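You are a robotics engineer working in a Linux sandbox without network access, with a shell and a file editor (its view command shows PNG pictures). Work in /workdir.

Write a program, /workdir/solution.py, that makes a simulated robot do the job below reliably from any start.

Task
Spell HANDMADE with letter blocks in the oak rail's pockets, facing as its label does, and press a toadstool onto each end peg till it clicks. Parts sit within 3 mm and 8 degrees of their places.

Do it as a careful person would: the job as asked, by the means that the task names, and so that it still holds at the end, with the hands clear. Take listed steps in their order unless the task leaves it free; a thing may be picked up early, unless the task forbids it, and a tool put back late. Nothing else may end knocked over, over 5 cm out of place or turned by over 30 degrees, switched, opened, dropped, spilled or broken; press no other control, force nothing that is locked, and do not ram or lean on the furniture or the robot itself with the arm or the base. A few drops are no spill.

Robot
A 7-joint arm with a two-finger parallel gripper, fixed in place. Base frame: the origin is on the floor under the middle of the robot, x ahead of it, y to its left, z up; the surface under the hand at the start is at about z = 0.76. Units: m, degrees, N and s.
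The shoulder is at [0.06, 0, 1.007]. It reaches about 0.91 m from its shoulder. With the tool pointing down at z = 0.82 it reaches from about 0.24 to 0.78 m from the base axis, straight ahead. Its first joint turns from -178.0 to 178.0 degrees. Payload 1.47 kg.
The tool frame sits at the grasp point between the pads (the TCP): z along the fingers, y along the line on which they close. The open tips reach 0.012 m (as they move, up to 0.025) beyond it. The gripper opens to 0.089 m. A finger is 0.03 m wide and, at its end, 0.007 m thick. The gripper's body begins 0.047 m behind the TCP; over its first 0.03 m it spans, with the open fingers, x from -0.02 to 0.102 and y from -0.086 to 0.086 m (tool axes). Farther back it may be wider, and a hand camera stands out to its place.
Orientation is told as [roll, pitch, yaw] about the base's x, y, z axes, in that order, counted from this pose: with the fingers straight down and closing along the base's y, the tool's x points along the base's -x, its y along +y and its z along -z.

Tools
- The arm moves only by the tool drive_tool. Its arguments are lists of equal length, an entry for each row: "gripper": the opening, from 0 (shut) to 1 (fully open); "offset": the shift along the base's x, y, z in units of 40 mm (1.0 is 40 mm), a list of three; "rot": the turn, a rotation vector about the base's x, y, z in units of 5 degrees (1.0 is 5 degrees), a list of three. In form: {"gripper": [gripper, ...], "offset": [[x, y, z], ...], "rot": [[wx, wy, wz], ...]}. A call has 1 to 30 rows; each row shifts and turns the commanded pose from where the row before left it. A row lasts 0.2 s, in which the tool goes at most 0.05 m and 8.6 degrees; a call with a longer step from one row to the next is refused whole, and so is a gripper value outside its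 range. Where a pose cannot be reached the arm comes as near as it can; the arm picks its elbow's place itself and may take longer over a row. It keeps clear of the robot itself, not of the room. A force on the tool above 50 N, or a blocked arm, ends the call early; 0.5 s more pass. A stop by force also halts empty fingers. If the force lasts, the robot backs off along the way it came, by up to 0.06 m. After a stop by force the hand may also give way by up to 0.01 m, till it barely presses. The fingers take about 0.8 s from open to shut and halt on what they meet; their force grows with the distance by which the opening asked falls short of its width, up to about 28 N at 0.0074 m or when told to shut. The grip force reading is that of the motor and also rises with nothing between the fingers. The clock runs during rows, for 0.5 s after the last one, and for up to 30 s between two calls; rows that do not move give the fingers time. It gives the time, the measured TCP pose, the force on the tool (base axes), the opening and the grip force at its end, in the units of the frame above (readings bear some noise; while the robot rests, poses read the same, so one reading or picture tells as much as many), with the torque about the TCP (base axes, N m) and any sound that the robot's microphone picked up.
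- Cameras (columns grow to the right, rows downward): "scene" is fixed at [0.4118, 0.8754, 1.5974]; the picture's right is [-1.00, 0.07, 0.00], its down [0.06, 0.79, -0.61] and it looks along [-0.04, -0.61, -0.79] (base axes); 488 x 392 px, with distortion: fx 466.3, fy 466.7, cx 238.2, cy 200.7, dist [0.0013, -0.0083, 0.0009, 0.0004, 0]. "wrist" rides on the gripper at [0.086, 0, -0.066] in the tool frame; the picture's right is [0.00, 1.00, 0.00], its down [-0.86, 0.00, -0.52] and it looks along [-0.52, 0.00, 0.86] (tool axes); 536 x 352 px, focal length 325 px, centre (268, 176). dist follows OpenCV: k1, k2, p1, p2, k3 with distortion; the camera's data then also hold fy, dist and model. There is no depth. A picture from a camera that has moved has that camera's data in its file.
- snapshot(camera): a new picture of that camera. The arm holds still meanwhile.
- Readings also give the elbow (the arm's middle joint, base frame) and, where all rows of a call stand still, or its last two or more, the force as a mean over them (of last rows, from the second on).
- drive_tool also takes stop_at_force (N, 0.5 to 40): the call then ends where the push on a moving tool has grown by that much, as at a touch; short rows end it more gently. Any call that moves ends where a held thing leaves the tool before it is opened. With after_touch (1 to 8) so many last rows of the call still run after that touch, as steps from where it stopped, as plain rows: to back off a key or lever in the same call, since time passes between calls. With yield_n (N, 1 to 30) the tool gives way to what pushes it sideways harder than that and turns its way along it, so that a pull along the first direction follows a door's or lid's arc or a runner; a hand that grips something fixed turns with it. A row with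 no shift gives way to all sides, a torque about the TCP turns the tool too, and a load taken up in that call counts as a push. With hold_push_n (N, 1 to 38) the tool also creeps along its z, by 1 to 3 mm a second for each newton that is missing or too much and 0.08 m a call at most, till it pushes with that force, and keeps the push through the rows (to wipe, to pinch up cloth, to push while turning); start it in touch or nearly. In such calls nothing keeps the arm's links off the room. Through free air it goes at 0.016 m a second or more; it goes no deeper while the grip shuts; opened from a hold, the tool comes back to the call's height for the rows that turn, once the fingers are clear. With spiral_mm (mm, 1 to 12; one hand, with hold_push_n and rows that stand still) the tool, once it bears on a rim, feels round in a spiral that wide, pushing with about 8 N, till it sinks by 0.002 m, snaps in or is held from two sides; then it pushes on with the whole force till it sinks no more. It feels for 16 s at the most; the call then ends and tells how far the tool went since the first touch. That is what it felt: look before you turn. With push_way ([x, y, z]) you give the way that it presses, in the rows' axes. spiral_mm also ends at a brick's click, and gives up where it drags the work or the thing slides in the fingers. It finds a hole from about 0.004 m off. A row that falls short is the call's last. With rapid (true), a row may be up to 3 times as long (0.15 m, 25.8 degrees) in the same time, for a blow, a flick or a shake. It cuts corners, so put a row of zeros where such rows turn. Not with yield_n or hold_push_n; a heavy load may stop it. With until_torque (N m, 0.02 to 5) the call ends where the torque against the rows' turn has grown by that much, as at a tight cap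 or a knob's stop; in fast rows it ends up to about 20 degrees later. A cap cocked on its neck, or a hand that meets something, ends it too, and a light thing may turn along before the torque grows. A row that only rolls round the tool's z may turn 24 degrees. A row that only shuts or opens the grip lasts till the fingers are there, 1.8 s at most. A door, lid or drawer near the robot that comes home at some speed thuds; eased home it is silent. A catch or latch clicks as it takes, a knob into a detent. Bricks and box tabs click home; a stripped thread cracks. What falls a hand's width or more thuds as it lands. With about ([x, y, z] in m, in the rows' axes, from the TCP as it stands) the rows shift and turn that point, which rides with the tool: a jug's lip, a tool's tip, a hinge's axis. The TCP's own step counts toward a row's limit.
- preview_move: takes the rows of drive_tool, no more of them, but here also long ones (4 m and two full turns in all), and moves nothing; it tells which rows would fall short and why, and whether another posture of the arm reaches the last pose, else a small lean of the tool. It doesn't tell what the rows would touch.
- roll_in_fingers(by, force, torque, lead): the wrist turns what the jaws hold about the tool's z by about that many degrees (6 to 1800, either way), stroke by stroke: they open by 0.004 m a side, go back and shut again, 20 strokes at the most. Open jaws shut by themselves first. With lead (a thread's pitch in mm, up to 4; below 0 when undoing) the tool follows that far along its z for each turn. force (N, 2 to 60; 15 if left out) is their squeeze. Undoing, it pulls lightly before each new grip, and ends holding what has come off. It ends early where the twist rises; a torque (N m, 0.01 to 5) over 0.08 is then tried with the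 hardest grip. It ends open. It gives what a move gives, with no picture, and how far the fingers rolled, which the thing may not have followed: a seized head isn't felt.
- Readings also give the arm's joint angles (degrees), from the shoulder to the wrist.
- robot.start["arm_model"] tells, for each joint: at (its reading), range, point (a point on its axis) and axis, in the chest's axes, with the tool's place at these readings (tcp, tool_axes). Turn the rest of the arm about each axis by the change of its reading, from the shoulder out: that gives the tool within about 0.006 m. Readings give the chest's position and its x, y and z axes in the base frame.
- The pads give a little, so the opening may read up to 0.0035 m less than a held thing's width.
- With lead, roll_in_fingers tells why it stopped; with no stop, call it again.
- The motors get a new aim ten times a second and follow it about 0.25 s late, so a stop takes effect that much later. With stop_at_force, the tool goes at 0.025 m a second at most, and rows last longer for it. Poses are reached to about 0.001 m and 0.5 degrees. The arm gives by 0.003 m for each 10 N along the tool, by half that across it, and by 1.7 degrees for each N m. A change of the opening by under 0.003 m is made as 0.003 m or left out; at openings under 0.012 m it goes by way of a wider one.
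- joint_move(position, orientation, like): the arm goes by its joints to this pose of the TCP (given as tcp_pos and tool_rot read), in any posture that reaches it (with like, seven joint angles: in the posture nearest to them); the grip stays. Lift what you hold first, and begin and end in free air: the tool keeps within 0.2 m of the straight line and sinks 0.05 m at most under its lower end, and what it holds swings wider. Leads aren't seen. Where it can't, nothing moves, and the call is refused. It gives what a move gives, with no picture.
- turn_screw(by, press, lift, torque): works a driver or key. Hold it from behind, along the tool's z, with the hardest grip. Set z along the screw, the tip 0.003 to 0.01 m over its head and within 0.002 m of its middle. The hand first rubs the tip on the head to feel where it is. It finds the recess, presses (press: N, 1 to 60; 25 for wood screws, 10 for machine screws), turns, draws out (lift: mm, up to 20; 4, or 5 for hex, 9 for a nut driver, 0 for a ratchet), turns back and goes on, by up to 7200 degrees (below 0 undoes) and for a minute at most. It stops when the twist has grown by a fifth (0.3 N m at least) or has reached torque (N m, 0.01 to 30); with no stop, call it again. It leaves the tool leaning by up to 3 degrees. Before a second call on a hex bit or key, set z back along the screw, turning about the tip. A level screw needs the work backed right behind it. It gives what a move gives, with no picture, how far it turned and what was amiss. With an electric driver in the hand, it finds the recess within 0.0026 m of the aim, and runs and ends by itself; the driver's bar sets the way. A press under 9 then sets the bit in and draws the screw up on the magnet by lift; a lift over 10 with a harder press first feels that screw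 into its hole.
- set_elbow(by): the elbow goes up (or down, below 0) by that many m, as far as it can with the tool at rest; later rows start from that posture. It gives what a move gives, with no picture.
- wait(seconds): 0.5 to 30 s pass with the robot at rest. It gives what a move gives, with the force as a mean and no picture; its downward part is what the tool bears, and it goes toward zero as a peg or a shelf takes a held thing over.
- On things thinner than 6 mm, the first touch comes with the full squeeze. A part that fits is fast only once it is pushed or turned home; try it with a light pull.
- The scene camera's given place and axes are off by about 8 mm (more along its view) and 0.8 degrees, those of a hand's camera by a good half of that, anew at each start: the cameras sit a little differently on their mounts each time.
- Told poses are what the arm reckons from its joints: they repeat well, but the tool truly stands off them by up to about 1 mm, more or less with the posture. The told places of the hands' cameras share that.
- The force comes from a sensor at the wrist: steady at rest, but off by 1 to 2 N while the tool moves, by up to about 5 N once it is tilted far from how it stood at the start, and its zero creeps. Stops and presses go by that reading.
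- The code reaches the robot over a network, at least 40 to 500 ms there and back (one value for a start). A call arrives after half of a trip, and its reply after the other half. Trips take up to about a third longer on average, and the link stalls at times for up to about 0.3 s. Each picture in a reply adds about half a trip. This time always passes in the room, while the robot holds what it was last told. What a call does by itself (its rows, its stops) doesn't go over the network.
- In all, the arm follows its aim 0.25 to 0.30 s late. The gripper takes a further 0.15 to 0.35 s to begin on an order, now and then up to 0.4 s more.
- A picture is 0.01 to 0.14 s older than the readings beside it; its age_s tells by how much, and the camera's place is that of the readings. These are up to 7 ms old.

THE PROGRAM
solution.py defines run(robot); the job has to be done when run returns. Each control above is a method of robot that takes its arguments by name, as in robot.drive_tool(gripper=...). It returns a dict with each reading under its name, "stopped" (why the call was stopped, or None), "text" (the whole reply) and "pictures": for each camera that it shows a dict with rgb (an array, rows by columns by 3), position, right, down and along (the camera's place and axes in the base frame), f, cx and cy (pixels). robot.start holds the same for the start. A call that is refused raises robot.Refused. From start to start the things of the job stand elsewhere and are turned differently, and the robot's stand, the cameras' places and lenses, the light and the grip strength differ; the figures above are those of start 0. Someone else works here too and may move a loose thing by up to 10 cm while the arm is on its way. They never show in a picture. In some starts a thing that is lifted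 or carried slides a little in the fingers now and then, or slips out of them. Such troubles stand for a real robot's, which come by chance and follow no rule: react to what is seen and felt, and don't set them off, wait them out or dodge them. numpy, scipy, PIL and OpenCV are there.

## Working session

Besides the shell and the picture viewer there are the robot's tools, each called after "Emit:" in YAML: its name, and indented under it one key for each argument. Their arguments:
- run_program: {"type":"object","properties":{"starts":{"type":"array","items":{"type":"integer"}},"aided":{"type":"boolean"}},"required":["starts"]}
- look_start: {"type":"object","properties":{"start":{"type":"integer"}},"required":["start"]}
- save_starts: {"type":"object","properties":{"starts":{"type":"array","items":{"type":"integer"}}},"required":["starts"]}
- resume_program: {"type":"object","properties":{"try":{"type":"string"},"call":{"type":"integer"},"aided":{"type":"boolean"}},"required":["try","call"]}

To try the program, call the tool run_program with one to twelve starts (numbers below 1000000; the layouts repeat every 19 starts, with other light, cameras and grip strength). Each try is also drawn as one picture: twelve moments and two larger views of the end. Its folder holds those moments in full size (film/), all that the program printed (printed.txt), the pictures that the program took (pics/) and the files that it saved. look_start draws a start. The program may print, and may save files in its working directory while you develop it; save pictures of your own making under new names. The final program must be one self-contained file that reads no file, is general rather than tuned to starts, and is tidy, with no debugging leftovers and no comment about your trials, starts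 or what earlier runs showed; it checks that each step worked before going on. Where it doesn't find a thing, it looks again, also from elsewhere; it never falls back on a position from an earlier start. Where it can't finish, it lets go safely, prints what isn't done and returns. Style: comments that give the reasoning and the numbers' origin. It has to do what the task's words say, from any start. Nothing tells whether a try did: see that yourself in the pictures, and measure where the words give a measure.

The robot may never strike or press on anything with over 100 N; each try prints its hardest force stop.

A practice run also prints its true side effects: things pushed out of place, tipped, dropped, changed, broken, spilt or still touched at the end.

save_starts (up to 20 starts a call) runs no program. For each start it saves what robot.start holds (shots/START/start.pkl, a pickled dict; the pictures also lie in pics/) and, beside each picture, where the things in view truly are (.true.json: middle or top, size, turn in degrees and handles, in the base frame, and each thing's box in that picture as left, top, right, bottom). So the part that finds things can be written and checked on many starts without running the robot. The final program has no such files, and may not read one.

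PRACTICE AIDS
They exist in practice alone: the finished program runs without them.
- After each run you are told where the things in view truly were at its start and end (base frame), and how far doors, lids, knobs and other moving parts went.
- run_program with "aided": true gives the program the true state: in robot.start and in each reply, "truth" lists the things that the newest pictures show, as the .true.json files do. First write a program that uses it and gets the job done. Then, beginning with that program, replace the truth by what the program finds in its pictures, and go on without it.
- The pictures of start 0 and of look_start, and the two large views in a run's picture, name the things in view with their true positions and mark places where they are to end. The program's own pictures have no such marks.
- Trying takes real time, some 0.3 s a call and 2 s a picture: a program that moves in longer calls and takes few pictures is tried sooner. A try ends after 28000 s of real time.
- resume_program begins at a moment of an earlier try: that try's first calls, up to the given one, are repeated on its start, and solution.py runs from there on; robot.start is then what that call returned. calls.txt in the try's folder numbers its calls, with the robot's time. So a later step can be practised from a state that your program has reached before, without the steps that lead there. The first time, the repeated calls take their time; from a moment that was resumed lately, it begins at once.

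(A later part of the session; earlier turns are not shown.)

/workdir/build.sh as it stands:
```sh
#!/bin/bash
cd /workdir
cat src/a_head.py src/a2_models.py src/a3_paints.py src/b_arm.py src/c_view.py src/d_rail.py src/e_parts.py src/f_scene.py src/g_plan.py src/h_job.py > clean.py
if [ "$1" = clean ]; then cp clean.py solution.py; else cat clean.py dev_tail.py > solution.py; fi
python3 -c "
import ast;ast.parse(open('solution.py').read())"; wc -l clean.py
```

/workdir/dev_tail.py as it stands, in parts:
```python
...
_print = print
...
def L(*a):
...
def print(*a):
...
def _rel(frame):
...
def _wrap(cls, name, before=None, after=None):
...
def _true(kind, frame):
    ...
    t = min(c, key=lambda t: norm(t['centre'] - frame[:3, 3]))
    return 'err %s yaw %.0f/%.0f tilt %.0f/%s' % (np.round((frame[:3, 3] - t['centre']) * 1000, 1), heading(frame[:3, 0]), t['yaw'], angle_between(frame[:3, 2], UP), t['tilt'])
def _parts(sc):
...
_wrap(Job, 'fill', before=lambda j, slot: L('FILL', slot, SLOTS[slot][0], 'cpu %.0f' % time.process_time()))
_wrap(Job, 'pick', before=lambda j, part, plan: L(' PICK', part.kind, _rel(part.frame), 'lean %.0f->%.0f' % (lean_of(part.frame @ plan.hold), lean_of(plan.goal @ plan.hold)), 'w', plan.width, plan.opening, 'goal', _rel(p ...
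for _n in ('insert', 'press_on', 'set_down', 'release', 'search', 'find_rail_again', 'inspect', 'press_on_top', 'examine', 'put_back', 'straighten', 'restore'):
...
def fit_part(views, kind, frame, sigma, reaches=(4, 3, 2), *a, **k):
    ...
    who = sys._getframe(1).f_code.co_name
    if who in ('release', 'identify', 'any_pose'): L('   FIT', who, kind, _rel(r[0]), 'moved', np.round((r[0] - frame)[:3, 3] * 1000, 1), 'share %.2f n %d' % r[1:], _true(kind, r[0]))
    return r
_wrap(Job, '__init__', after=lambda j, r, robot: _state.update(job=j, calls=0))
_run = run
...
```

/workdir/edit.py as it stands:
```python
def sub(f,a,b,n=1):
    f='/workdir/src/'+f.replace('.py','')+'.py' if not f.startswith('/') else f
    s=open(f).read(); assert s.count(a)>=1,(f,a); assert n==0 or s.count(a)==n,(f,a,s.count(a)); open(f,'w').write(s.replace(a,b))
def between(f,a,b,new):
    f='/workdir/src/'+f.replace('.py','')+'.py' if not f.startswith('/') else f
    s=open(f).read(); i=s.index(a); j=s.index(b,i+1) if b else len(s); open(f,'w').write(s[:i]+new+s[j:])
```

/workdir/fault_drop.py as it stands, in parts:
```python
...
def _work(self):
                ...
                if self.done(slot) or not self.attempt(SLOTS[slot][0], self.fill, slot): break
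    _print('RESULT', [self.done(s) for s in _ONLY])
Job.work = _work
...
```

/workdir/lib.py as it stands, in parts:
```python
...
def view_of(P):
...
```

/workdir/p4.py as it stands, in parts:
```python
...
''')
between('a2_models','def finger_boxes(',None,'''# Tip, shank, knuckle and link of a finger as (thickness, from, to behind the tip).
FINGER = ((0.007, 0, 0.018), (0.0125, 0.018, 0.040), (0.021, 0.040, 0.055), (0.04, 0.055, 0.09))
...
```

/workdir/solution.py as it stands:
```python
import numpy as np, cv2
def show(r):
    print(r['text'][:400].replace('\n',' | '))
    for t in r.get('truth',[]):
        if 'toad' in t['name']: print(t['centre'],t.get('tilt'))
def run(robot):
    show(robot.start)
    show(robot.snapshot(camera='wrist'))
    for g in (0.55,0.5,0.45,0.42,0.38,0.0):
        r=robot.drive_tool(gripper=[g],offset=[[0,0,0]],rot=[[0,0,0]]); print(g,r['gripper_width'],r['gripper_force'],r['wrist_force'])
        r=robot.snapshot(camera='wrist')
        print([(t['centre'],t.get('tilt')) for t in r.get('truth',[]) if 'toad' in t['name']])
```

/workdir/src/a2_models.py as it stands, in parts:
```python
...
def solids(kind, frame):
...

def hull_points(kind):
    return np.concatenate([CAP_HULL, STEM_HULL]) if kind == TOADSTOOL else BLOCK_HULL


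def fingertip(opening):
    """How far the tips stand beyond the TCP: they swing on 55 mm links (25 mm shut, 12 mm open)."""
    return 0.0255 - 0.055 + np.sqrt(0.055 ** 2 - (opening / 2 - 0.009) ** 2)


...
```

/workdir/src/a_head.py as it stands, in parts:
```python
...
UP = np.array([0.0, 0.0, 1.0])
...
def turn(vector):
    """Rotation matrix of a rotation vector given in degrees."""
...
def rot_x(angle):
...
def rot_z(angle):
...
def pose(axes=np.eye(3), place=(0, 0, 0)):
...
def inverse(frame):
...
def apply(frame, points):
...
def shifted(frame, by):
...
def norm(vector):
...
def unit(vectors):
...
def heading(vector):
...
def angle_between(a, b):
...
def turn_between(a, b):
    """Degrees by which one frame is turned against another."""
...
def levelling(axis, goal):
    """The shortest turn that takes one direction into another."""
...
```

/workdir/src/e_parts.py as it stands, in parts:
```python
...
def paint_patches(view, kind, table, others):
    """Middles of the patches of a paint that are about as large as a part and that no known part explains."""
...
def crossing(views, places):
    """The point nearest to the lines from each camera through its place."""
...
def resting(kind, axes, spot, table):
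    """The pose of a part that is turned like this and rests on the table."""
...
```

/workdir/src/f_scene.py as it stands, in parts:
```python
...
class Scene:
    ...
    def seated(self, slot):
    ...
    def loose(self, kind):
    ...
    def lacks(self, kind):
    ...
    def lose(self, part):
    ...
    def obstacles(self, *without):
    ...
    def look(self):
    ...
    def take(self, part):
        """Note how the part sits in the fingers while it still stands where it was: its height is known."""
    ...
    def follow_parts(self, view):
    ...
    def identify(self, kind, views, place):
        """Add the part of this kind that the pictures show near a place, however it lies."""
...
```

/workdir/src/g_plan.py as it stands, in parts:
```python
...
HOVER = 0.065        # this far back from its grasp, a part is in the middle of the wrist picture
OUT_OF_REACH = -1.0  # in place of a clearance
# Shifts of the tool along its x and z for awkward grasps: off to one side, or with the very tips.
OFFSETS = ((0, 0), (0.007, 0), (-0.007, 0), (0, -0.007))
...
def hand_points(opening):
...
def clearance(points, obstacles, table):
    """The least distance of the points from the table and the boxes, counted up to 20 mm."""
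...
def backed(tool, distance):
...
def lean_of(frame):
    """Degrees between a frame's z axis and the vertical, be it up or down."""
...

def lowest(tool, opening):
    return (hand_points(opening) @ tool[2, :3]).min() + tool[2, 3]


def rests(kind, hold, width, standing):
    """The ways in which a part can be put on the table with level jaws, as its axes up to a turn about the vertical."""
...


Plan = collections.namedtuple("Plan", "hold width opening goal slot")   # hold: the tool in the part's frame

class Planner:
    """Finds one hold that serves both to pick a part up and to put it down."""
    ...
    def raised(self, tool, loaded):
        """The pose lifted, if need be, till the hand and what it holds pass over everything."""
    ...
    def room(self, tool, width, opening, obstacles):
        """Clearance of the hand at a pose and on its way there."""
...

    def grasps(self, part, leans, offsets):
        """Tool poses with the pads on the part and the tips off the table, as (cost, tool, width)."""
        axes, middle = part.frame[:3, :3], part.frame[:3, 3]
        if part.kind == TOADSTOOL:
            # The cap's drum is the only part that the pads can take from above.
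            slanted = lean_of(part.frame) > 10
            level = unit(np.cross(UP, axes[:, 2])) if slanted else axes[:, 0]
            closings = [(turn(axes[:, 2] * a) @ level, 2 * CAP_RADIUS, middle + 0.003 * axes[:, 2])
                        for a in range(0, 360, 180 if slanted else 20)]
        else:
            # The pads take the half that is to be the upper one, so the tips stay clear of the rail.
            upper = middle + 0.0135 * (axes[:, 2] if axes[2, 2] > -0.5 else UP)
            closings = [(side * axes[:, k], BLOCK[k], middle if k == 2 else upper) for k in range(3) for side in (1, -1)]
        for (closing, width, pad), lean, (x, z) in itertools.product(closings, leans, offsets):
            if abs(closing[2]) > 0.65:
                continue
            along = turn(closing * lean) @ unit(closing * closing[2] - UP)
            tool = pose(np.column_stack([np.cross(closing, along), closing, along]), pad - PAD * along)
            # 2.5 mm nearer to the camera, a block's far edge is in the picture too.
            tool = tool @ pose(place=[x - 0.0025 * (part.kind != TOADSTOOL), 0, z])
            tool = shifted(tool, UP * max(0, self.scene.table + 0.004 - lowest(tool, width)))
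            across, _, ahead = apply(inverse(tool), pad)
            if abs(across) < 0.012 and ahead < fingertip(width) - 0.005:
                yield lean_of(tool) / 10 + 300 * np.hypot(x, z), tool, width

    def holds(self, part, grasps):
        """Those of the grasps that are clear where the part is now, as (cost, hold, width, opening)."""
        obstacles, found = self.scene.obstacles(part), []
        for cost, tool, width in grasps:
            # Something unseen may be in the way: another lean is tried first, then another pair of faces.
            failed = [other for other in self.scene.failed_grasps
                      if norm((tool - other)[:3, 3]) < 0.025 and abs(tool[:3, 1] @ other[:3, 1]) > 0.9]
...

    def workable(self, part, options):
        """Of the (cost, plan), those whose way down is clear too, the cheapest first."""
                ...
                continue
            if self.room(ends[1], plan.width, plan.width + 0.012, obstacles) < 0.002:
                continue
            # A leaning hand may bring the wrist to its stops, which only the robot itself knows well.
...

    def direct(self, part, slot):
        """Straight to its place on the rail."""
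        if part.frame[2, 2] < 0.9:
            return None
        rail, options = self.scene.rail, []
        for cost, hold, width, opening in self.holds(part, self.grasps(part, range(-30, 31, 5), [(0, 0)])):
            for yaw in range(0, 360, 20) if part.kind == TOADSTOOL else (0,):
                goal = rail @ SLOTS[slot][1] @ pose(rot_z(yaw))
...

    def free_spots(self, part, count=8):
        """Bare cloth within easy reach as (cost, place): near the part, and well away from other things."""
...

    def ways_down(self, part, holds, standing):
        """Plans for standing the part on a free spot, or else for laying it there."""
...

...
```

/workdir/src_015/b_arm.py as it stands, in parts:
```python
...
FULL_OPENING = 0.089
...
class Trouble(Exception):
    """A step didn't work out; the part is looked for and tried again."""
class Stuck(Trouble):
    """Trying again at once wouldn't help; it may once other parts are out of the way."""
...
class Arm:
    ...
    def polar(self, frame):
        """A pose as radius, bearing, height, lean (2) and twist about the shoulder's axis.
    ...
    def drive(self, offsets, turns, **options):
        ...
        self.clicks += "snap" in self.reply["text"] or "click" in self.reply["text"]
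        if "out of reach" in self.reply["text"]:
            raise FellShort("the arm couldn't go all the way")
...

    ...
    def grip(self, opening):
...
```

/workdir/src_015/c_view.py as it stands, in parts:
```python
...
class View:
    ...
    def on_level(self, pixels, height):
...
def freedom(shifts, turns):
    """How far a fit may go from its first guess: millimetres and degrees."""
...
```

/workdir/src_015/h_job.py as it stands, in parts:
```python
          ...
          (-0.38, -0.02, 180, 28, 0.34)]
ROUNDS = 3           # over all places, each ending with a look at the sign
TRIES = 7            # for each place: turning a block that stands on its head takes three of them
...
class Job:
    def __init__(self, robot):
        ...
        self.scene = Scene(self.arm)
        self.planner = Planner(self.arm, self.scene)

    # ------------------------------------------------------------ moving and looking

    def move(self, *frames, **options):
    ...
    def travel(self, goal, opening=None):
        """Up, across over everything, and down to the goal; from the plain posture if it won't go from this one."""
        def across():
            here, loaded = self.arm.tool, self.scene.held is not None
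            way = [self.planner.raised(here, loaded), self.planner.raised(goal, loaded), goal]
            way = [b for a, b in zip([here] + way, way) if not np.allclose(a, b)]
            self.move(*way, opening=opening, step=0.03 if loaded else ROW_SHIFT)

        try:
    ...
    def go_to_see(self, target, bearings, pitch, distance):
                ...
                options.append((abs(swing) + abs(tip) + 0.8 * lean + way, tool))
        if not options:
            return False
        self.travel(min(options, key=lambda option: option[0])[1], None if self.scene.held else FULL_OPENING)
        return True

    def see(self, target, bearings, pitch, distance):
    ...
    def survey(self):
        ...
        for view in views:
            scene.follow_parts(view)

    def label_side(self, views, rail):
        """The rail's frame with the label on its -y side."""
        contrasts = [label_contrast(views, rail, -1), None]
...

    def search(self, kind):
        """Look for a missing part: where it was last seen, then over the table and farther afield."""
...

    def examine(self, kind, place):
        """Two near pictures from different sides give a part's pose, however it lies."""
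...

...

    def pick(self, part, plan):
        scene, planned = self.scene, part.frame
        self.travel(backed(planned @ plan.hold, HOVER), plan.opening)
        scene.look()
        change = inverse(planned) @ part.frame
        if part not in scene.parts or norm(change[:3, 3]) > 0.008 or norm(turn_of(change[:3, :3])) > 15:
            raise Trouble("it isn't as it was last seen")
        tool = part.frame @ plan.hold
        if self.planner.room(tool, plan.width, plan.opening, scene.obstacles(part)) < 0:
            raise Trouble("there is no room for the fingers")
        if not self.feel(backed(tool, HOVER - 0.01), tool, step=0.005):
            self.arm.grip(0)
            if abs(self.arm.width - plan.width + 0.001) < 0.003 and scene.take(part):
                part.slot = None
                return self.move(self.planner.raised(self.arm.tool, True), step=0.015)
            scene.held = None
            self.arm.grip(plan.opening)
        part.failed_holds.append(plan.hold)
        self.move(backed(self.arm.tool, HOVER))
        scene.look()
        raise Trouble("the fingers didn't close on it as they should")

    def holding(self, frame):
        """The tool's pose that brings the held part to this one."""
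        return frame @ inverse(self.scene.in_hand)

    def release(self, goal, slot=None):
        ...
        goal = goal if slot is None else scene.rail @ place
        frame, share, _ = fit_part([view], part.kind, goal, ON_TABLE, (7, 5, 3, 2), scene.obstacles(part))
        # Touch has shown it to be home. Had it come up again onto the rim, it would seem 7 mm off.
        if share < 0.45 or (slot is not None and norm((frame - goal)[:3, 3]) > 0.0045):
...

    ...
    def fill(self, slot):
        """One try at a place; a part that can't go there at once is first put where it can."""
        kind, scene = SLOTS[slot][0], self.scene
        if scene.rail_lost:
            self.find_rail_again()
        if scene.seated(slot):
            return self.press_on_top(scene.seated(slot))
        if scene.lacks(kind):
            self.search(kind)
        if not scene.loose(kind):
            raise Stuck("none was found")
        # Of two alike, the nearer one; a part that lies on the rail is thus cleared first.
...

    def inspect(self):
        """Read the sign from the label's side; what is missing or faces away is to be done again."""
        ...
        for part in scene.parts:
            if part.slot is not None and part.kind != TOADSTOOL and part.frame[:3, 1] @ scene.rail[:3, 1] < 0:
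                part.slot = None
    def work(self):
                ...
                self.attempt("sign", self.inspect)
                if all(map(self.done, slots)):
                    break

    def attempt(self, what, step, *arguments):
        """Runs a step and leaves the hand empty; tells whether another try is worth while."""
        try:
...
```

```bash
cd /workdir; python3 - <<'E'
from edit import *
between('a2_models','def hull_points(','def fingertip(','''def hull_points(kind):
    """The points that a part can rest on. On its head, a toadstool rests 4 mm short of its dome's top."""
    if kind != TOADSTOOL:
        return BLOCK_HULL
    return np.minimum(np.concatenate([CAP_HULL, STEM_HULL]), [1, 1, TOP_Z - 0.004])


''')
between('g_plan','def rests(','Plan = collections','''def rests(kind, hold, width, more):
    """How a part can be put on the table with level jaws: its axes, up to a turn about the vertical.

    `more` is the number of moves that may follow: with none it has to stand, with one it may
    lie, with two it may also be on its head."""
    closing = hold[:3, 1]
    if not more:
        ups = [UP]
    elif kind == TOADSTOOL:
        # It comes to lie on rim and foot, 71 degrees over; let go at 80 degrees it tips that way too.
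        ups = [turn(unit(closing * [1, 1, 0]) * tilt) @ UP for tilt in (71, -71, 80, -80)]
    else:
        ups = [side * axis for axis in np.eye(3)[:2] for side in (1, -1)]
    turns = [levelling(up, UP) for up in ups] + [rot_x(180)] * (more > 1)
    return [axes for axes in turns if abs(axes[2] @ closing) < 0.2 and axes[2] @ hold[:3, 2] < -0.3
            and lowest(resting(kind, axes, (0, 0), 0) @ hold, width) > 0.002 - SINK * bool(more)]


''')
sub('g_plan','''OUT_OF_REACH = -1.0  # in place of a clearance
''','''SINK = 0.005         # in laying a part down the tips may come first; it then settles by 3 mm at the most
OUT_OF_REACH = -1.0  # in place of a clearance
''')
between('g_plan','    def grasps(','    def holds(','''    def grasps(self, part, leans, offsets):
        """Tool poses with the pads on the part and the tips off the table, as (cost, tool, width)."""
        axes, middle, cap = part.frame[:3, :3], part.frame[:3, 3], []
        if part.kind == TOADSTOOL:
            # From above, the pads can take only the cap's drum, or the foot of one that has tumbled.
            slanted = lean_of(part.frame) > 10
            level = unit(np.cross(UP, axes[:, 2])) if slanted else axes[:, 0]
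            handles = [(2 * CAP_RADIUS, 0.003)] + [(0.022, -0.018)] * int(axes[2, 2] < 0.5)
            closings = [(turn(axes[:, 2] * a) @ level, width, middle + z * axes[:, 2])
                        for a in range(0, 360, 180 if slanted else 20) for width, z in handles]
            cap = solids(part.kind, part.frame)[:-1]
        else:
            # The pads take the half that is to be the upper one, so the tips stay clear of the rail.
            upper = middle + 0.0135 * (axes[:, 2] if axes[2, 2] > -0.5 else UP)
            closings = [(side * axes[:, k], BLOCK[k], upper if k < 2 else middle) for k in range(3) for side in (1, -1)]
        for (closing, width, pad), lean, (x, z) in itertools.product(closings, leans, offsets):
            if abs(closing[2]) > 0.65:
                continue
            along = turn(closing * lean) @ unit(closing * closing[2] - UP)
            tool = pose(np.column_stack([np.cross(closing, along), closing, along]), pad - PAD * along)
            # 2.5 mm nearer to the camera, a block's far edge is in the picture too.
            tool = tool @ pose(place=[x - 0.0025 * (part.kind != TOADSTOOL), 0, z])
            tool = shifted(tool, UP * max(0, self.scene.table + 0.004 - lowest(tool, width)))
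            across, _, ahead = apply(inverse(tool), pad)
            if abs(across) > 0.012 or ahead > fingertip(width) - 0.005:
                continue
            if not cap or width > CAP_RADIUS * 1.5 or clearance(apply(tool, hand_points(width)), cap,
                                                                self.scene.table) > 0.002:
                yield lean_of(tool) / 10 + 300 * np.hypot(x, z), tool, width

''')
sub('g_plan','''            if self.room(ends[1], plan.width, plan.width + 0.012, obstacles) < 0.002:
                continue''','''            end = shifted(ends[1], UP * SINK * (plan.goal[2, 2] < 0.9))
            if self.room(end, plan.width, plan.width + 0.012, obstacles) < 0.002:
                continue''')
between('g_plan','    def ways_down(',None,'''    def ways_down(self, part, holds, more):
        """Plans for putting the part on a free spot."""
        spots, options = self.free_spots(part), []
        for cost, hold, width, opening in holds:
            for axes, (spot_cost, spot) in itertools.product(rests(part.kind, hold, width, more), spots):
                # Standing, it is best turned as it will be in the rail. Lying, it is best across the
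                # arm's reach: the wrist is then neither too near nor too far when the hand leans.
                across = heading(spot - self.arm.shoulder) + 90 - heading(axes[:, 2])
                best, weight = (across, 4) if more else (heading(self.scene.rail[:3, 0]), 1)
                for off in range(0, 360, 30):
                    goal = resting(part.kind, rot_z(best + off) @ axes, spot, self.scene.table)
                    extra = spot_cost + lean_of(goal @ hold) / 10 + weight * abs(np.sin(np.radians(off)))
                    options.append((cost + extra, Plan(hold, width, opening, goal, None)))
        return self.workable(part, options)

    def route(self, part, more):
        """The first move of a row of 1 + `more` that leave the part standing on a free spot."""
        grasps = [(cost, tool, width) for cost, tool, width in self.grasps(part, range(-70, 71, 5), OFFSETS)
                  if rests(part.kind, inverse(part.frame) @ tool, width, more)]
        holds = sorted(self.holds(part, grasps), key=lambda hold: hold[0])[:80]
        here, dead_ends = part.frame, []
        for plan in self.ways_down(part, holds, more):
            if any(norm((plan.goal - end)[:3, 3]) < 0.02 and turn_between(plan.goal, end) < 45 for end in dead_ends):
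                continue
            part.frame = plan.goal
            onward = not more or self.route(part, more - 1)
            part.frame = here
            if onward:
                return plan
            dead_ends.append(plan.goal)
            if len(dead_ends) > 3:
                break
        return None

    def detour(self, part):
        """The shortest route comes first, so each move brings the end nearer."""
        routes = (self.route(part, more) for more in range(1 if part.frame[2, 2] > 0.9 else 3))
        return next(filter(None, routes), None)

    def way_back(self):
        """Somewhere to put the held part down as it is held."""
        part, width = self.scene.held, round(self.arm.width, 3)
        held = [(0, inverse(self.scene.in_hand), width, width + 0.012)]
        return next((plan for more in range(3) for plan in self.ways_down(part, held, more)), None)
''')
E
python3 t27.py 2:55:H 8:72:H 10:17:T 12:17:T 13:17:T 2:17:T 4:17:T 4:22:T 8:17:T
```

```text
2:55:H [0.43 0.41 0.77] [-0.58 -0.82 -0.  ]
   tilt 90->90 lean 0->0 cam +0.0 w 0.050/0.066 pad [ 3. -0. 16.] low 4.0 3.8 goal [0.58 0.29] 1.0s
   tilt 90->0 lean 55->35 cam +0.8 w 0.034/0.050 pad [-3. -0. 30.] low 4.0 19.1 goal [0.58 0.29] 0.1s
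8:72:H [0.33 0.47 0.78] [ 0.76 -0.65 -0.  ]
   tilt 90->90 lean 0->0 cam -0.0 w 0.050/0.066 pad [ 2. -0. 10.] low 4.4 3.9 goal [0.18 0.36] 2.3s
   tilt 90->0 lean 45->45 cam +0.7 w 0.022/0.038 pad [ 5.  0. 27.] low 4.0 7.0 goal [0.15 0.33] 0.3s
10:17:T [0.18 0.42 0.78] [-0.  0. -1.]
   tilt 180->80 lean 30->70 cam -0.5 w 0.038/0.054 pad [ 3. -0. 14.] low 4.0 -1.5 goal [0.02 0.56] 3.9s
   tilt 80->0 lean 10->70 cam -0.2 w 0.038/0.054 pad [-2. -0. 13.] low 4.0 7.8 goal [0.02 0.56] 0.4s
12:17:T [0.1  0.52 0.78] [-0.  0. -1.]
   tilt 180->80 lean 30->70 cam -0.5 w 0.022/0.038 pad [ 9. -0. 33.] low 22.6 -1.6 goal [-0.02  0.55] 3.7s
   tilt 80->0 lean 40->40 cam +0.6 w 0.038/0.054 pad [-2. -0. 17.] low 4.0 4.3 goal [-0.02  0.55] 0.5s
13:17:T [0.2  0.57 0.78] [-0.  0. -1.]
   tilt 180->80 lean 30->70 cam -0.5 w 0.038/0.054 pad [ 2.  0. 14.] low 4.0 -1.4 goal [0.12 0.56] 3.7s
   tilt 80->0 lean 45->35 cam +0.7 w 0.038/0.054 pad [-2. -0. 17.] low 4.0 7.0 goal [0.12 0.56] 0.5s
2:17:T [0.1  0.62 0.78] [-0.19  0.67 -0.72]
   tilt 136->80 lean 0->56 cam -0.0 w 0.038/0.054 pad [-2.  0.  8.] low 6.2 -1.6 goal [0.04 0.62] 1.0s
   tilt 80->0 lean 15->65 cam -0.3 w 0.038/0.054 pad [-2.  0. 14.] low 4.0 7.3 goal [0.04 0.62] 0.5s
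4:17:T [0.11 0.47 0.78] [ 0.58 -0.65 -0.49]
   tilt 120->80 lean 15->55 cam +0.3 w 0.022/0.030 pad [13. -0. 30.] low 18.4 -1.8 goal [0.07 0.44] 1.4s
   tilt 80->0 lean 40->40 cam +0.6 w 0.038/0.054 pad [-2.  0. 17.] low 4.0 4.3 goal [0.07 0.44] 0.4s
4:22:T [0.36 0.34 0.78] [ 0. -0. -1.]
   none 16.1s
8:17:T [0.15 0.47 0.78] [-0. -0. -1.]
   tilt 180->80 lean 30->70 cam -0.5 w 0.038/0.054 pad [ 2. -0. 14.] low 4.0 -1.4 goal [0.17 0.36] 4.1s
   tilt 80->0 lean 40->40 cam +0.6 w 0.038/0.054 pad [-2. -0. 17.] low 4.0 4.3 goal [0.13 0.39] 0.5s
```

```bash
cd /workdir; python3 - <<'E'
from edit import *
sub('g_plan','yield lean_of(tool) / 10 + 300','yield lean_cost(tool) + 300')
sub('g_plan','extra = spot_cost + lean_of(goal @ hold) / 10 +','extra = spot_cost + lean_cost(goal @ hold) +')
sub('g_plan','''def lowest(''','''def lean_cost(tool):
    """Beyond 40 degrees the hand's body comes down among the parts."""
    return (lean_of(tool) + max(0, lean_of(tool) - 40)) / 10


def lowest(''')
E
cat > t28.py <<'E'
from t27 import *
job,P=job_at('015_start4',22);sc=job.scene;pl=job.planner;n=22
views=[view_of(P[n-1]),view_of(P[n])]
sc.identify(TOADSTOOL,views,crossing(views,[v.on_level(v.size/2,0.78) for v in views]))
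part=min(sc.loose(TOADSTOOL),key=lambda p:p.frame[2,2])
print([(round(c,1),s[:2].round(2).tolist()) for c,s in pl.free_spots(part)])
for more in (1,2):
    g=[(c,t,w) for c,t,w in pl.grasps(part,range(-70,71,5),OFFSETS) if rests(part.kind,inverse(part.frame)@t,w,more)]
    h=sorted(pl.holds(part,g),key=lambda h:h[0])[:80]; print(more,len(g),len(h),[(round(c,1),round(lean_of(part.frame@H)),w) for c,H,w,o in h[:6]])
    for k,plan in zip(range(5),pl.ways_down(part,h,more)): print('  ',plan.goal[:3,3],round(angle_between(plan.goal[:3,2],UP)))
E
python3 t28.py
```

```text
[(np.float64(1.2), [0.41, 0.15]), (np.float64(1.3), [0.45, 0.15]), (np.float64(1.5), [0.45, 0.1]), (np.float64(1.6), [0.48, 0.11]), (np.float64(1.7), [0.21, 0.58]), (np.float64(1.8), [0.47, 0.07]), (np.float64(1.8), [0.17, 0.59]), (np.float64(1.9), [0.51, 0.07])]
1 324 0 []
2 2286 0 []
```

```bash
cd /workdir; cat >> t28.py <<'E'
print([(p.kind,(p.frame-part.frame)[:3,3].round(3).tolist()) for p in sc.parts if norm((p.frame-part.frame)[:3,3])<0.08])
for c,t,w in g:
    if lean_of(t)<1 and w<0.03 and c<0.1: print(round(heading(t[:3,1])), [round(clearance(apply(t,hand_points(w+0.008)),[o],0.76)*1000) for o in sc.obstacles(part) if norm((o[0]-t)[:2,3])<0.12], end=' ')
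E
python3 t28.py | tail -2
```

```text
[('A', [-0.032, -0.006, 0.005]), ('toadstool', [0.0, 0.0, 0.0])]
-10 [-3, 20, -8, 20] -30 [3, 20, -10, 20] -50 [9, 20, -4, 20] -70 [0, 20, 1, 20] -90 [-5, 20, 7, 20] -110 [-6, 20, -1, 20] -130 [-4, 20, -8, 20] -150 [-5, 20, -10, 20] -170 [-6, 20, -8, 20] 170 [-3, 20, -8, 20] 150 [3, 20, -10, 20] 130 [9, 20, -4, 20] 110 [0, 20, 1, 20] 90 [-5, 20, 7, 20] 70 [-6, 20, -1, 20] 50 [-4, 20, -8, 20] 30 [-5, 20, -10, 20] 10 [-6, 20, -8, 20] 
```

```bash
cd /workdir; python3 - <<'E'
from edit import *
sub('h_job','''        try:
            across()
        except FellShort:
            self.straighten()
            across()
''','''        # Over many moves the upper arm rolls round; from about 150 degrees on it meets the robot's body.
        if abs(self.arm.reply["joint angles"][2]) > 110 and not self.scene.held:
            self.straighten()
        try:
            across()
        except FellShort:
            self.straighten()
            across()
''')
between('h_job','    def search(','    def examine(','''    def search(self, kind, stations, near):
        """Look from one station after the other till no part of this kind is missing."""
        scene, examined = self.scene, []
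        for view in self.survey_views(scene.rail, stations if scene.lacks(kind) else ()):
            scene.follow_parts(view)
            for place in sorted(paint_patches(view, kind, scene.table, scene.solids()), key=lambda p: norm(p - near)):
                if scene.lacks(kind) and all(norm(place - other) > 0.035 for other in examined):
                    examined.append(place)
                    self.examine(kind, place)
            if not scene.lacks(kind):
                return

    def round_up(self):
        """What has just gone missing may now be in the hand's way, so it is looked for before any grasp."""
        scene = self.scene
        if scene.rail_lost:
            self.find_rail_again()
        for _ in range(5):
            if scene.strays:
                kind, place = scene.strays.pop(0)
                x, y, _ = apply(inverse(scene.rail), place)
                self.search(kind, [(x, y, 0, 20, 0.3), (x, y, 180, 20, 0.3), (x, y, 90, 20, 0.38)], place)

''')
sub('h_job','''ROUNDS = 3 ''','''FARTHER = [(way * x, y, 90, 25, 0.34) for y, way in ((-0.16, 1), (0.18, -1)) for x in (-0.45, -0.15, 0.15, 0.45)]
ROUNDS = 3 ''')
between('h_job','    def pick(','    def holding(','''    def pick(self, part, plan):
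        scene, planned = self.scene, part.frame
        self.travel(backed(planned @ plan.hold, HOVER), plan.opening)
        view = scene.look()
        tool = part.frame @ plan.hold
        if part.seen_in is not view:
            scene.failed_grasps.append(tool)
            if part in scene.parts:
                scene.lose(part)
        if scene.strays or norm((planned - part.frame)[:3, 3]) > 0.008 or turn_between(planned, part.frame) > 15:
            raise Trouble("things aren't as they were last seen")
        if self.planner.room(tool, plan.width, plan.opening, scene.obstacles(part)) < 0:
            raise Trouble("there is no room for the fingers")
        if not self.feel(backed(tool, HOVER - 0.01), tool, step=0.005):
            self.arm.grip(0)
            if abs(self.arm.width - plan.width + 0.001) < 0.003 and scene.take(part):
                part.slot, scene.failed_grasps = None, []
                return self.move(self.planner.raised(self.arm.tool, True), step=0.015)
            scene.held = None
            self.arm.grip(plan.opening)
        scene.failed_grasps.append(tool)
        self.move(backed(self.arm.tool, HOVER))
        scene.look()
        raise Trouble("the fingers didn't close on it as they should")

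''')
sub('h_job','''        frame, share, _ = fit_part([view], part.kind, goal, ON_TABLE, (7, 5, 3, 2), scene.obstacles(part))
''','''        settling = ON_TABLE if goal[2, 2] > 0.9 or part.kind != TOADSTOOL else freedom((6, 6, 0.5), (8, 8, 10))
        frame, share, _ = fit_part([view], part.kind, goal, settling, (7, 5, 3, 2), scene.obstacles(part))
''')
between('h_job','''        kind, scene = SLOTS[slot][0], self.scene''','''        if not scene.loose(kind):''','''        kind, scene = SLOTS[slot][0], self.scene
        self.round_up()
        if not scene.seated(slot) and not scene.loose(kind):
            self.search(kind, SURVEY + FARTHER, scene.rail[:3, 3])
        if self.done(slot):
            return
        if scene.seated(slot):
            return self.press_on_top(scene.seated(slot))
''')
sub('h_job','''            if part.slot is not None and part.kind != TOADSTOOL and part.frame[:3, 1] @ scene.rail[:3, 1] < 0:''','''            if part.slot is not None and part.kind != TOADSTOOL and turn_between(part.frame, scene.rail) > 90:''')
sub('h_job','''    def inspect(self):''','''    def restore(self, kind):
        """One move toward standing a spare block that was knocked over where it stood before."""
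        self.round_up()
        for part in self.scene.loose(kind)[:1]:
            self.learn_facing(part)
            plan = self.planner.homeward(part, self.homes[kind]) or self.planner.detour(part)
            if plan:
                self.pick(part, plan)
                return self.set_down(plan)
        raise Stuck("it can't be stood up again")

    def tidy(self):
        for kind, home in self.homes.items():
            toppled = any(part.frame[2, 2] < 0.9 for part in self.scene.loose(kind))
            for _ in range(TRIES * toppled):
                back = any(np.allclose(part.frame[:3, 2:], home[:3, 2:], atol=0.01) for part in self.scene.loose(kind))
                if back or not self.attempt(kind, self.restore, kind):
                    break

    def inspect(self):''')
sub('h_job','''        self.planner = Planner(self.arm, self.scene)
''','''        self.planner = Planner(self.arm, self.scene)
        self.homes = {}              # where the blocks stood that the word has no use for
''')
sub('h_job','''            scene.follow_parts(view)

    def label_side''','''            scene.follow_parts(view)
        self.homes = {part.kind: part.frame for part in scene.parts if part.kind not in (*WORD, TOADSTOOL)}

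    def label_side''')
sub('h_job','''                if all(map(self.done, slots)):
                    break
''','''                if all(map(self.done, slots)):
                    break
        self.attempt("table", self.round_up)
        self.tidy()
''')
sub('g_plan','''    def direct(self, part, slot):
        """Straight to its place on the rail."""
        if part.frame[2, 2] < 0.9:
            return None
        rail, options = self.scene.rail, []
        for cost, hold, width, opening in self.holds(part, self.grasps(part, range(-30, 31, 5), [(0, 0)])):
''','''    def upright_holds(self, part):
        return self.holds(part, self.grasps(part, range(-30, 31, 5), [(0, 0)])) if part.frame[2, 2] > 0.9 else []

    def homeward(self, part, home):
        options = [(cost, Plan(*hold, home, None)) for cost, *hold in self.upright_holds(part)]
        return next(self.workable(part, options), None)

    def direct(self, part, slot):
        """Straight to its place on the rail."""
        rail, options = self.scene.rail, []
        for cost, hold, width, opening in self.upright_holds(part):
''')
E
grep -n "last_seen\|failed_holds\|first_workable" src/*.py dev_tail.py; sed -n '/def fill/,/def restore/p' src/h_job.py
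```

```text
    def fill(self, slot):
        """One try at a place; a part that can't go there at once is first put where it can."""
        kind, scene = SLOTS[slot][0], self.scene
        self.round_up()
        if not scene.seated(slot) and not scene.loose(kind):
            self.search(kind, SURVEY + FARTHER, scene.rail[:3, 3])
        if self.done(slot):
            return
        if scene.seated(slot):
            return self.press_on_top(scene.seated(slot))
        if not scene.loose(kind):
            raise Stuck("none was found")
        # Of two alike, the nearer one; a part that lies on the rail is thus cleared first.
        place = (scene.rail @ SLOTS[slot][1])[:3, 3]
        for part in sorted(scene.loose(kind), key=lambda p: norm(p.frame[:3, 3] - place) - (p.frame[2, 3] > place[2] - 0.01)):
            self.learn_facing(part)
            plan = (part.facing_known and self.planner.direct(part, slot)) or self.planner.detour(part)
            if plan:
                self.pick(part, plan)
                place_it = self.set_down if plan.slot is None else self.press_on if kind == TOADSTOOL else self.insert
                return place_it(plan)
        raise Stuck("no grasp was found")

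    def restore(self, kind):
```

```bash
cd /workdir; python3 - <<'E'
from edit import *
sub('b_arm','''        if "out of reach" in self.reply["text"]:''','''        if "out of reach" in self.reply["text"] or "robot's body" in str(self.reply["stopped"]):''')
sub('h_job','''        if not options:
            return False
        self.travel(min(options, key=lambda option: option[0])[1], None if self.scene.held else FULL_OPENING)
        return True
''','''        if options:
            with contextlib.suppress(FellShort):
                self.travel(min(options, key=lambda option: option[0])[1], None if self.scene.held else FULL_OPENING)
                return True
        return False
''')
sub('/workdir/fault_drop.py',"    _print('RESULT'","    self.attempt('table', self.round_up); self.tidy()\n    _print('RESULT'")
sub('/workdir/dev_tail.py',"""_wrap(Job, '__init__'""","""def _added(sc, r, kind, frame, views):
    p = sc.parts[-1]
    if len(views) > 1: L('    IDENTIFIED', kind, p.slot, _rel(p.frame), _true(kind, p.frame))
_wrap(Scene, 'add', after=_added)
_wrap(Arm, 'could_go', after=lambda a, r, *f: r or L('    refused', np.round(a.polar(f[1]), 2)))
_wrap(Job, '__init__'""")
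sub('/workdir/dev_tail.py',"if who in ('release', 'identify', 'any_pose')","if who in ('release',)")
sub('/workdir/dev_tail.py',"'goal', _rel(plan.goal), plan.slot,","'tilt %.0f->%.0f' % (angle_between(part.frame[:3, 2], UP), angle_between(plan.goal[:3, 2], UP)), 'goal', _rel(plan.goal), plan.slot,")
sub('/workdir/dev_tail.py',"heading(frame[:3, 0]), t['yaw'], angle_between(frame[:3, 2], UP), t['tilt'])","heading(frame[:3, 0]), t['yaw'], angle_between(frame[:3, 2], UP), t.get('tilt'))")
E
./build.sh; cat fault_drop.py >> solution.py; python3 -m pyflakes solution.py 2>/dev/null | head
```

```text
1949 clean.py
```

Emit:
run_program:
  starts: [2,4,8,13,10,12]
  aided: true

```text
start 2: the program ran to its end; ended at 416 s after 189 calls; force stops 0; side effects: none; picture: runs/017_start2/film.png
truly, at the start (base frame, m): oak sign rail middle [0.322, 0.378, 0.785], turned -45.0 degrees; red letter block middle [0.453, 0.103, 0.785], turned -93.0 degrees; blue letter block middle [0.106, 0.544, 0.785], turned -87.0 degrees; green letter block middle [0.292, 0.295, 0.785], turned -163.0 degrees; orange letter block middle [0.57, 0.143, 0.785], turned 151.0 degrees; purple letter block middle [0.442, 0.354, 0.785], turned -137.0 degrees; blue letter block middle [0.339, 0.255, 0.785], turned 177.0 degrees; orange letter block middle [0.128, 0.396, 0.785], turned -105.0 degrees; pink letter block middle [0.271, 0.203, 0.785], turned 149.0 degrees; wooden toadstool middle [0.068, 0.617, 0.783], turned -92.0 degrees; wooden toadstool middle [0.366, 0.191, 0.783], turned -121.0 degrees; bag of carded green buttons middle [0.323, 0.585, 0.765], turned -31.0 degrees; teal letter block middle [0.191, 0.297, 0.785], turned -65.0 degrees; cream gift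 card middle [0.421, 0.477, 0.76], turned -31.0 degrees; black letter block middle [0.042, 0.523, 0.785], turned -39.0 degrees; bag of carded blue buttons middle [0.233, 0.693, 0.765], turned -50.0 degrees
truly, at the end (base frame, m): oak sign rail middle [0.321, 0.378, 0.785], turned -45.0 degrees; red letter block middle [0.212, 0.486, 0.813], turned -45.0 degrees; blue letter block middle [0.243, 0.455, 0.813], turned -44.0 degrees; green letter block middle [0.292, 0.295, 0.785], turned -163.0 degrees; orange letter block middle [0.57, 0.143, 0.785], turned 151.0 degrees; purple letter block middle [0.442, 0.354, 0.785], turned -137.0 degrees; blue letter block middle [0.339, 0.255, 0.785], turned 177.0 degrees; orange letter block middle [0.128, 0.396, 0.785], turned -105.0 degrees; pink letter block middle [0.271, 0.203, 0.785], turned 149.0 degrees; wooden toadstool middle [0.177, 0.521, 0.824], turned -56.0 degrees; wooden toadstool middle [0.364, 0.234, 0.778], turned 136.0 degrees; bag of carded green buttons middle [0.323, 0.585, 0.765], turned -31.0 degrees; teal letter block middle [0.191, 0.297, 0.785], turned -65.0 degrees; black letter block middle [0.042, 0.523, 0.785], turned -39.0 degrees; cream gift card middle [0.421, 0.477, 0.76], turned -31.0 degrees; bag of carded blue buttons middle [0.233, 0.693, 0.765], turned -50.0 degrees
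H: it slipped out of the fingers
toadstool: it slipped out of the fingers
toadstool: it doesn't stand as it should
toadstool: it slipped out of the fingers
toadstool: no grasp was found
toadstool: no grasp was found
RESULT [True, True, False, True]

start 4: the program ran to its end; ended at 574 s after 276 calls; force stops 0; side effects: none; picture: runs/017_start4/film.png
truly, at the start (base frame, m): oak sign rail middle [0.423, 0.356, 0.785], turned -46.0 degrees; red letter block middle [0.649, 0.142, 0.785], turned -16.0 degrees; blue letter block middle [0.322, 0.335, 0.785], turned 87.0 degrees; green letter block middle [0.421, 0.247, 0.785], turned 100.0 degrees; orange letter block middle [0.332, 0.206, 0.785], turned 106.0 degrees; purple letter block middle [0.206, 0.454, 0.785], turned -159.0 degrees; blue letter block middle [0.229, 0.377, 0.785], turned -6.0 degrees; orange letter block middle [0.586, 0.138, 0.785], turned -54.0 degrees; pink letter block middle [0.522, 0.365, 0.785], turned -164.0 degrees; wooden toadstool middle [0.142, 0.421, 0.783], turned -26.0 degrees; wooden toadstool middle [0.416, 0.16, 0.783], turned 159.0 degrees; black letter block middle [0.148, 0.488, 0.785], turned -39.0 degrees; teal letter block middle [0.297, 0.262, 0.785], turned -65.0 degrees
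truly, at the end (base frame, m): oak sign rail middle [0.423, 0.355, 0.785], turned -46.0 degrees; red letter block middle [0.317, 0.466, 0.813], turned -46.0 degrees; blue letter block middle [0.131, 0.393, 0.785], turned 134.0 degrees; green letter block middle [0.421, 0.247, 0.785], turned 100.0 degrees; orange letter block middle [0.332, 0.206, 0.785], turned 106.0 degrees; purple letter block middle [0.207, 0.454, 0.785], turned -158.0 degrees; blue letter block middle [0.347, 0.434, 0.813], turned -46.0 degrees; orange letter block middle [0.586, 0.138, 0.785], turned -54.0 degrees; pink letter block middle [0.522, 0.365, 0.785], turned -164.0 degrees; wooden toadstool middle [0.282, 0.501, 0.824], turned 132.0 degrees; wooden toadstool middle [0.454, 0.244, 0.783], turned -38.0 degrees; bag of carded green buttons middle [0.429, 0.55, 0.765], turned -31.0 degrees; teal letter block middle [0.297, 0.262, 0.785], turned -65.0 degrees; cream gift card middle [0.527, 0.442, 0.76], turned -31.0 degrees; black letter block middle [0.148, 0.488, 0.785], turned -39.0 degrees; bag of carded blue buttons middle [0.339, 0.658, 0.765], turned -50.0 degrees
toadstool: it slipped out of the fingers
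toadstool: the fingers didn't close on it as they should
toadstool: the fingers didn't close on it as they should
toadstool: the fingers didn't close on it as they should
H: it slipped out of the fingers
H: it doesn't stand as it should
toadstool: it slipped out of the fingers
toadstool: no grasp was found
A: it slipped out of the fingers
toadstool: no grasp was found
RESULT [True, True, False, True]

start 8: the program ran to its end; ended at 447 s after 209 calls; force stops 0; side effects: none; picture: runs/017_start8/film.png
truly, at the start (base frame, m): oak sign rail middle [0.357, 0.343, 0.785], turned -45.0 degrees; red letter block middle [0.417, 0.167, 0.785], turned -167.0 degrees; blue letter block middle [0.162, 0.576, 0.785], turned -150.0 degrees; green letter block middle [0.308, 0.291, 0.785], turned -32.0 degrees; orange letter block middle [0.524, 0.295, 0.785], turned -23.0 degrees; purple letter block middle [0.289, 0.222, 0.785], turned -145.0 degrees; blue letter block middle [0.37, 0.211, 0.785], turned 158.0 degrees; orange letter block middle [0.461, 0.338, 0.785], turned 51.0 degrees; pink letter block middle [0.467, 0.132, 0.785], turned -102.0 degrees; wooden toadstool middle [0.026, 0.525, 0.783], turned -140.0 degrees; wooden toadstool middle [0.561, 0.135, 0.783], turned -131.0 degrees; teal letter block middle [0.226, 0.262, 0.785], turned -65.0 degrees
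truly, at the end (base frame, m): oak sign rail middle [0.357, 0.343, 0.785], turned -45.0 degrees; red letter block middle [0.249, 0.452, 0.813], turned -45.0 degrees; blue letter block middle [0.28, 0.421, 0.813], turned -45.0 degrees; green letter block middle [0.286, 0.263, 0.771], turned -38.0 degrees; orange letter block middle [0.524, 0.295, 0.785], turned -23.0 degrees; purple letter block middle [0.289, 0.222, 0.785], turned -145.0 degrees; blue letter block middle [0.37, 0.211, 0.785], turned 158.0 degrees; orange letter block middle [0.461, 0.338, 0.785], turned 51.0 degrees; pink letter block middle [0.467, 0.132, 0.785], turned -102.0 degrees; wooden toadstool middle [0.214, 0.486, 0.824], turned 173.0 degrees; wooden toadstool middle [0.501, 0.2, 0.824], turned -113.0 degrees; bag of carded green buttons middle [0.358, 0.55, 0.764]; teal letter block middle [0.226, 0.262, 0.785], turned -65.0 degrees; cream gift card middle [0.456, 0.442, 0.76], turned -31.0 degrees; black letter block middle [0.078, 0.488, 0.785], turned -39.0 degrees; bag of carded blue buttons middle [0.268, 0.658, 0.765], turned -50.0 degrees
H: it slipped out of the fingers
A: it slipped out of the fingers
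A: something is in the way
RESULT [True, True, True, True]

start 13: the program ran to its end; ended at 568 s after 265 calls; force stops 0; side effects: sign toadstool1 on the floor; sign block10 was pushed out of place; picture: runs/017_start13/film.png
truly, at the start (base frame, m): oak sign rail middle [0.401, 0.491, 0.785], turned -45.0 degrees; red letter block middle [0.555, 0.465, 0.785], turned 88.0 degrees; blue letter block middle [0.224, 0.512, 0.785], turned 63.0 degrees; green letter block middle [0.41, 0.377, 0.785], turned -142.0 degrees; orange letter block middle [0.579, 0.204, 0.785], turned -158.0 degrees; purple letter block middle [0.24, 0.74, 0.785], turned -64.0 degrees; blue letter block middle [0.469, 0.325, 0.785], turned -55.0 degrees; orange letter block middle [0.286, 0.481, 0.785], turned -23.0 degrees; pink letter block middle [0.414, 0.284, 0.785], turned -102.0 degrees; wooden toadstool middle [0.115, 0.574, 0.783], turned 127.0 degrees; wooden toadstool middle [0.651, 0.278, 0.783], turned -151.0 degrees; teal letter block middle [0.297, 0.403, 0.785], turned -65.0 degrees; black letter block middle [0.148, 0.629, 0.785], turned -39.0 degrees
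truly, at the end (base frame, m): oak sign rail middle [0.401, 0.491, 0.785], turned -45.0 degrees; red letter block middle [0.292, 0.599, 0.813], turned -45.0 degrees; blue letter block middle [0.323, 0.568, 0.813], turned -44.0 degrees; green letter block middle [0.41, 0.377, 0.785], turned -142.0 degrees; orange letter block middle [0.579, 0.204, 0.785], turned -158.0 degrees; purple letter block middle [0.24, 0.74, 0.785], turned -64.0 degrees; blue letter block middle [0.469, 0.325, 0.785], turned -55.0 degrees; orange letter block middle [0.286, 0.481, 0.785], turned -23.0 degrees; pink letter block middle [0.414, 0.284, 0.785], turned -102.0 degrees; wooden toadstool middle [-0.113, 0.225, 0.017], turned 80.0 degrees; wooden toadstool middle [0.256, 0.634, 0.824], turned -43.0 degrees; black letter block middle [0.158, 0.643, 0.785], turned 8.0 degrees; bag of carded blue buttons middle [0.339, 0.799, 0.765], turned -50.0 degrees; bag of carded red buttons middle [0.314, 0.916, 0.765], turned -41.0 degrees; bag of carded green buttons middle [0.429, 0.691, 0.765], turned -31.0 degrees; thread spool middle [0.505, 0.803, 0.781], turned -45.0 degrees
toadstool: it slipped out of the fingers
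H: it slipped out of the fingers
toadstool: none was found
A: it slipped out of the fingers
toadstool: none was found
RESULT [True, True, False, True]

start 10: the program ran to its end; ended at 384 s after 194 calls; force stops 0; side effects: none; picture: runs/017_start10/film.png
truly, at the start (base frame, m): oak sign rail middle [0.4, 0.375, 0.785], turned -44.0 degrees; red letter block middle [0.574, 0.08, 0.785], turned 6.0 degrees; blue letter block middle [0.273, 0.374, 0.785], turned -168.0 degrees; green letter block middle [0.405, 0.186, 0.785], turned -104.0 degrees; orange letter block middle [0.328, 0.235, 0.785], turned 33.0 degrees; purple letter block middle [0.163, 0.583, 0.785], turned -148.0 degrees; blue letter block middle [0.529, 0.35, 0.785], turned -34.0 degrees; orange letter block middle [0.122, 0.429, 0.785], turned -132.0 degrees; pink letter block middle [0.622, 0.188, 0.785], turned 57.0 degrees; wooden toadstool middle [0.202, 0.353, 0.783], turned 149.0 degrees; wooden toadstool middle [0.517, 0.135, 0.783], turned -132.0 degrees; teal letter block middle [0.262, 0.297, 0.785], turned -65.0 degrees; black letter block middle [0.113, 0.523, 0.785], turned -39.0 degrees; bag of carded green buttons middle [0.394, 0.585, 0.765], turned -31.0 degrees; cream gift card middle [0.491, 0.477, 0.76], turned -31.0 degrees; bag of carded blue buttons middle [0.304, 0.693, 0.765], turned -50.0 degrees
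truly, at the end (base frame, m): oak sign rail middle [0.4, 0.375, 0.785], turned -44.0 degrees; red letter block middle [0.29, 0.483, 0.813], turned -44.0 degrees; blue letter block middle [0.322, 0.452, 0.813], turned -44.0 degrees; green letter block middle [0.405, 0.186, 0.785], turned -104.0 degrees; orange letter block middle [0.328, 0.235, 0.785], turned 33.0 degrees; purple letter block middle [0.163, 0.583, 0.785], turned -148.0 degrees; blue letter block middle [0.529, 0.35, 0.785], turned -34.0 degrees; orange letter block middle [0.122, 0.429, 0.785], turned -132.0 degrees; pink letter block middle [0.622, 0.188, 0.785], turned 57.0 degrees; wooden toadstool middle [0.255, 0.517, 0.824], turned -163.0 degrees; wooden toadstool middle [0.545, 0.233, 0.824], turned 118.0 degrees; bag of carded green buttons middle [0.394, 0.585, 0.765], turned -31.0 degrees; teal letter block middle [0.262, 0.297, 0.785], turned -65.0 degrees; cream gift card middle [0.491, 0.477, 0.76], turned -31.0 degrees; black letter block middle [0.113, 0.523, 0.785], turned -39.0 degrees; bag of carded blue buttons middle [0.304, 0.693, 0.765], turned -50.0 degrees
H: it slipped out of the fingers
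toadstool: it slipped out of the fingers
A: it slipped out of the fingers
RESULT [True, True, True, True]

start 12: the program ran to its end; ended at 775 s after 390 calls; force stops 0; side effects: none; picture: runs/017_start12/film.png
truly, at the start (base frame, m): oak sign rail middle [0.384, 0.397, 0.785], turned -46.0 degrees; red letter block middle [0.206, 0.415, 0.785], turned -130.0 degrees; blue letter block middle [0.128, 0.691, 0.785], turned -138.0 degrees; green letter block middle [0.315, 0.238, 0.785], turned 2.0 degrees; orange letter block middle [0.332, 0.321, 0.785], turned -29.0 degrees; purple letter block middle [0.118, 0.581, 0.785], turned 120.0 degrees; blue letter block middle [0.41, 0.256, 0.785], turned -1.0 degrees; orange letter block middle [0.135, 0.497, 0.785], turned 119.0 degrees; pink letter block middle [0.621, 0.134, 0.785], turned -8.0 degrees; wooden toadstool middle [0.045, 0.512, 0.783], turned -178.0 degrees; wooden toadstool middle [0.496, 0.048, 0.783], turned 19.0 degrees; teal letter block middle [0.226, 0.332, 0.785], turned -65.0 degrees; blue gift card middle [0.573, 0.424, 0.76], turned -54.0 degrees; cream gift card middle [0.456, 0.513, 0.76], turned -31.0 degrees; weighing bowl middle [0.675, 0.294, 0.783], turned -45.0 degrees
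truly, at the end (base frame, m): oak sign rail middle [0.384, 0.396, 0.785], turned -46.0 degrees; red letter block middle [0.278, 0.508, 0.813], turned -46.0 degrees; green letter block middle [0.315, 0.238, 0.785], turned 2.0 degrees; orange letter block middle [0.332, 0.321, 0.785], turned -29.0 degrees; purple letter block middle [0.117, 0.582, 0.785], turned 117.0 degrees; blue letter block middle [0.309, 0.476, 0.813], turned -46.0 degrees; orange letter block middle [0.135, 0.497, 0.785], turned 119.0 degrees; wooden toadstool middle [-0.064, 0.576, 0.779], turned 6.0 degrees; black letter block middle [0.078, 0.559, 0.785], turned -39.0 degrees; bag of carded blue buttons middle [0.268, 0.728, 0.765], turned -50.0 degrees; bag of carded red buttons middle [0.244, 0.845, 0.765], turned -41.0 degrees; teal letter block middle [0.226, 0.332, 0.785], turned -65.0 degrees; bag of carded green buttons middle [0.358, 0.62, 0.765], turned -31.0 degrees
toadstool: it slipped out of the fingers
toadstool: things aren't as they were last seen
toadstool: things aren't as they were last seen
toadstool: things aren't as they were last seen
toadstool: there is no room for the fingers
toadstool: things aren't as they were last seen
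H: it slipped out of the fingers
toadstool: it slipped out of the fingers
toadstool: things aren't as they were last seen
toadstool: things aren't as they were last seen
toadstool: things aren't as they were last seen
A: it slipped out of the fingers
toadstool: it slipped out of the fingers
toadstool: things aren't as they were last seen
toadstool: things aren't as they were last seen
toadstool: things aren't as they were last seen
toadstool: things aren't as they were last seen
toadstool: things aren't as they were last seen
toadstool: things aren't as they were last seen
RESULT [False, True, True, True]
```

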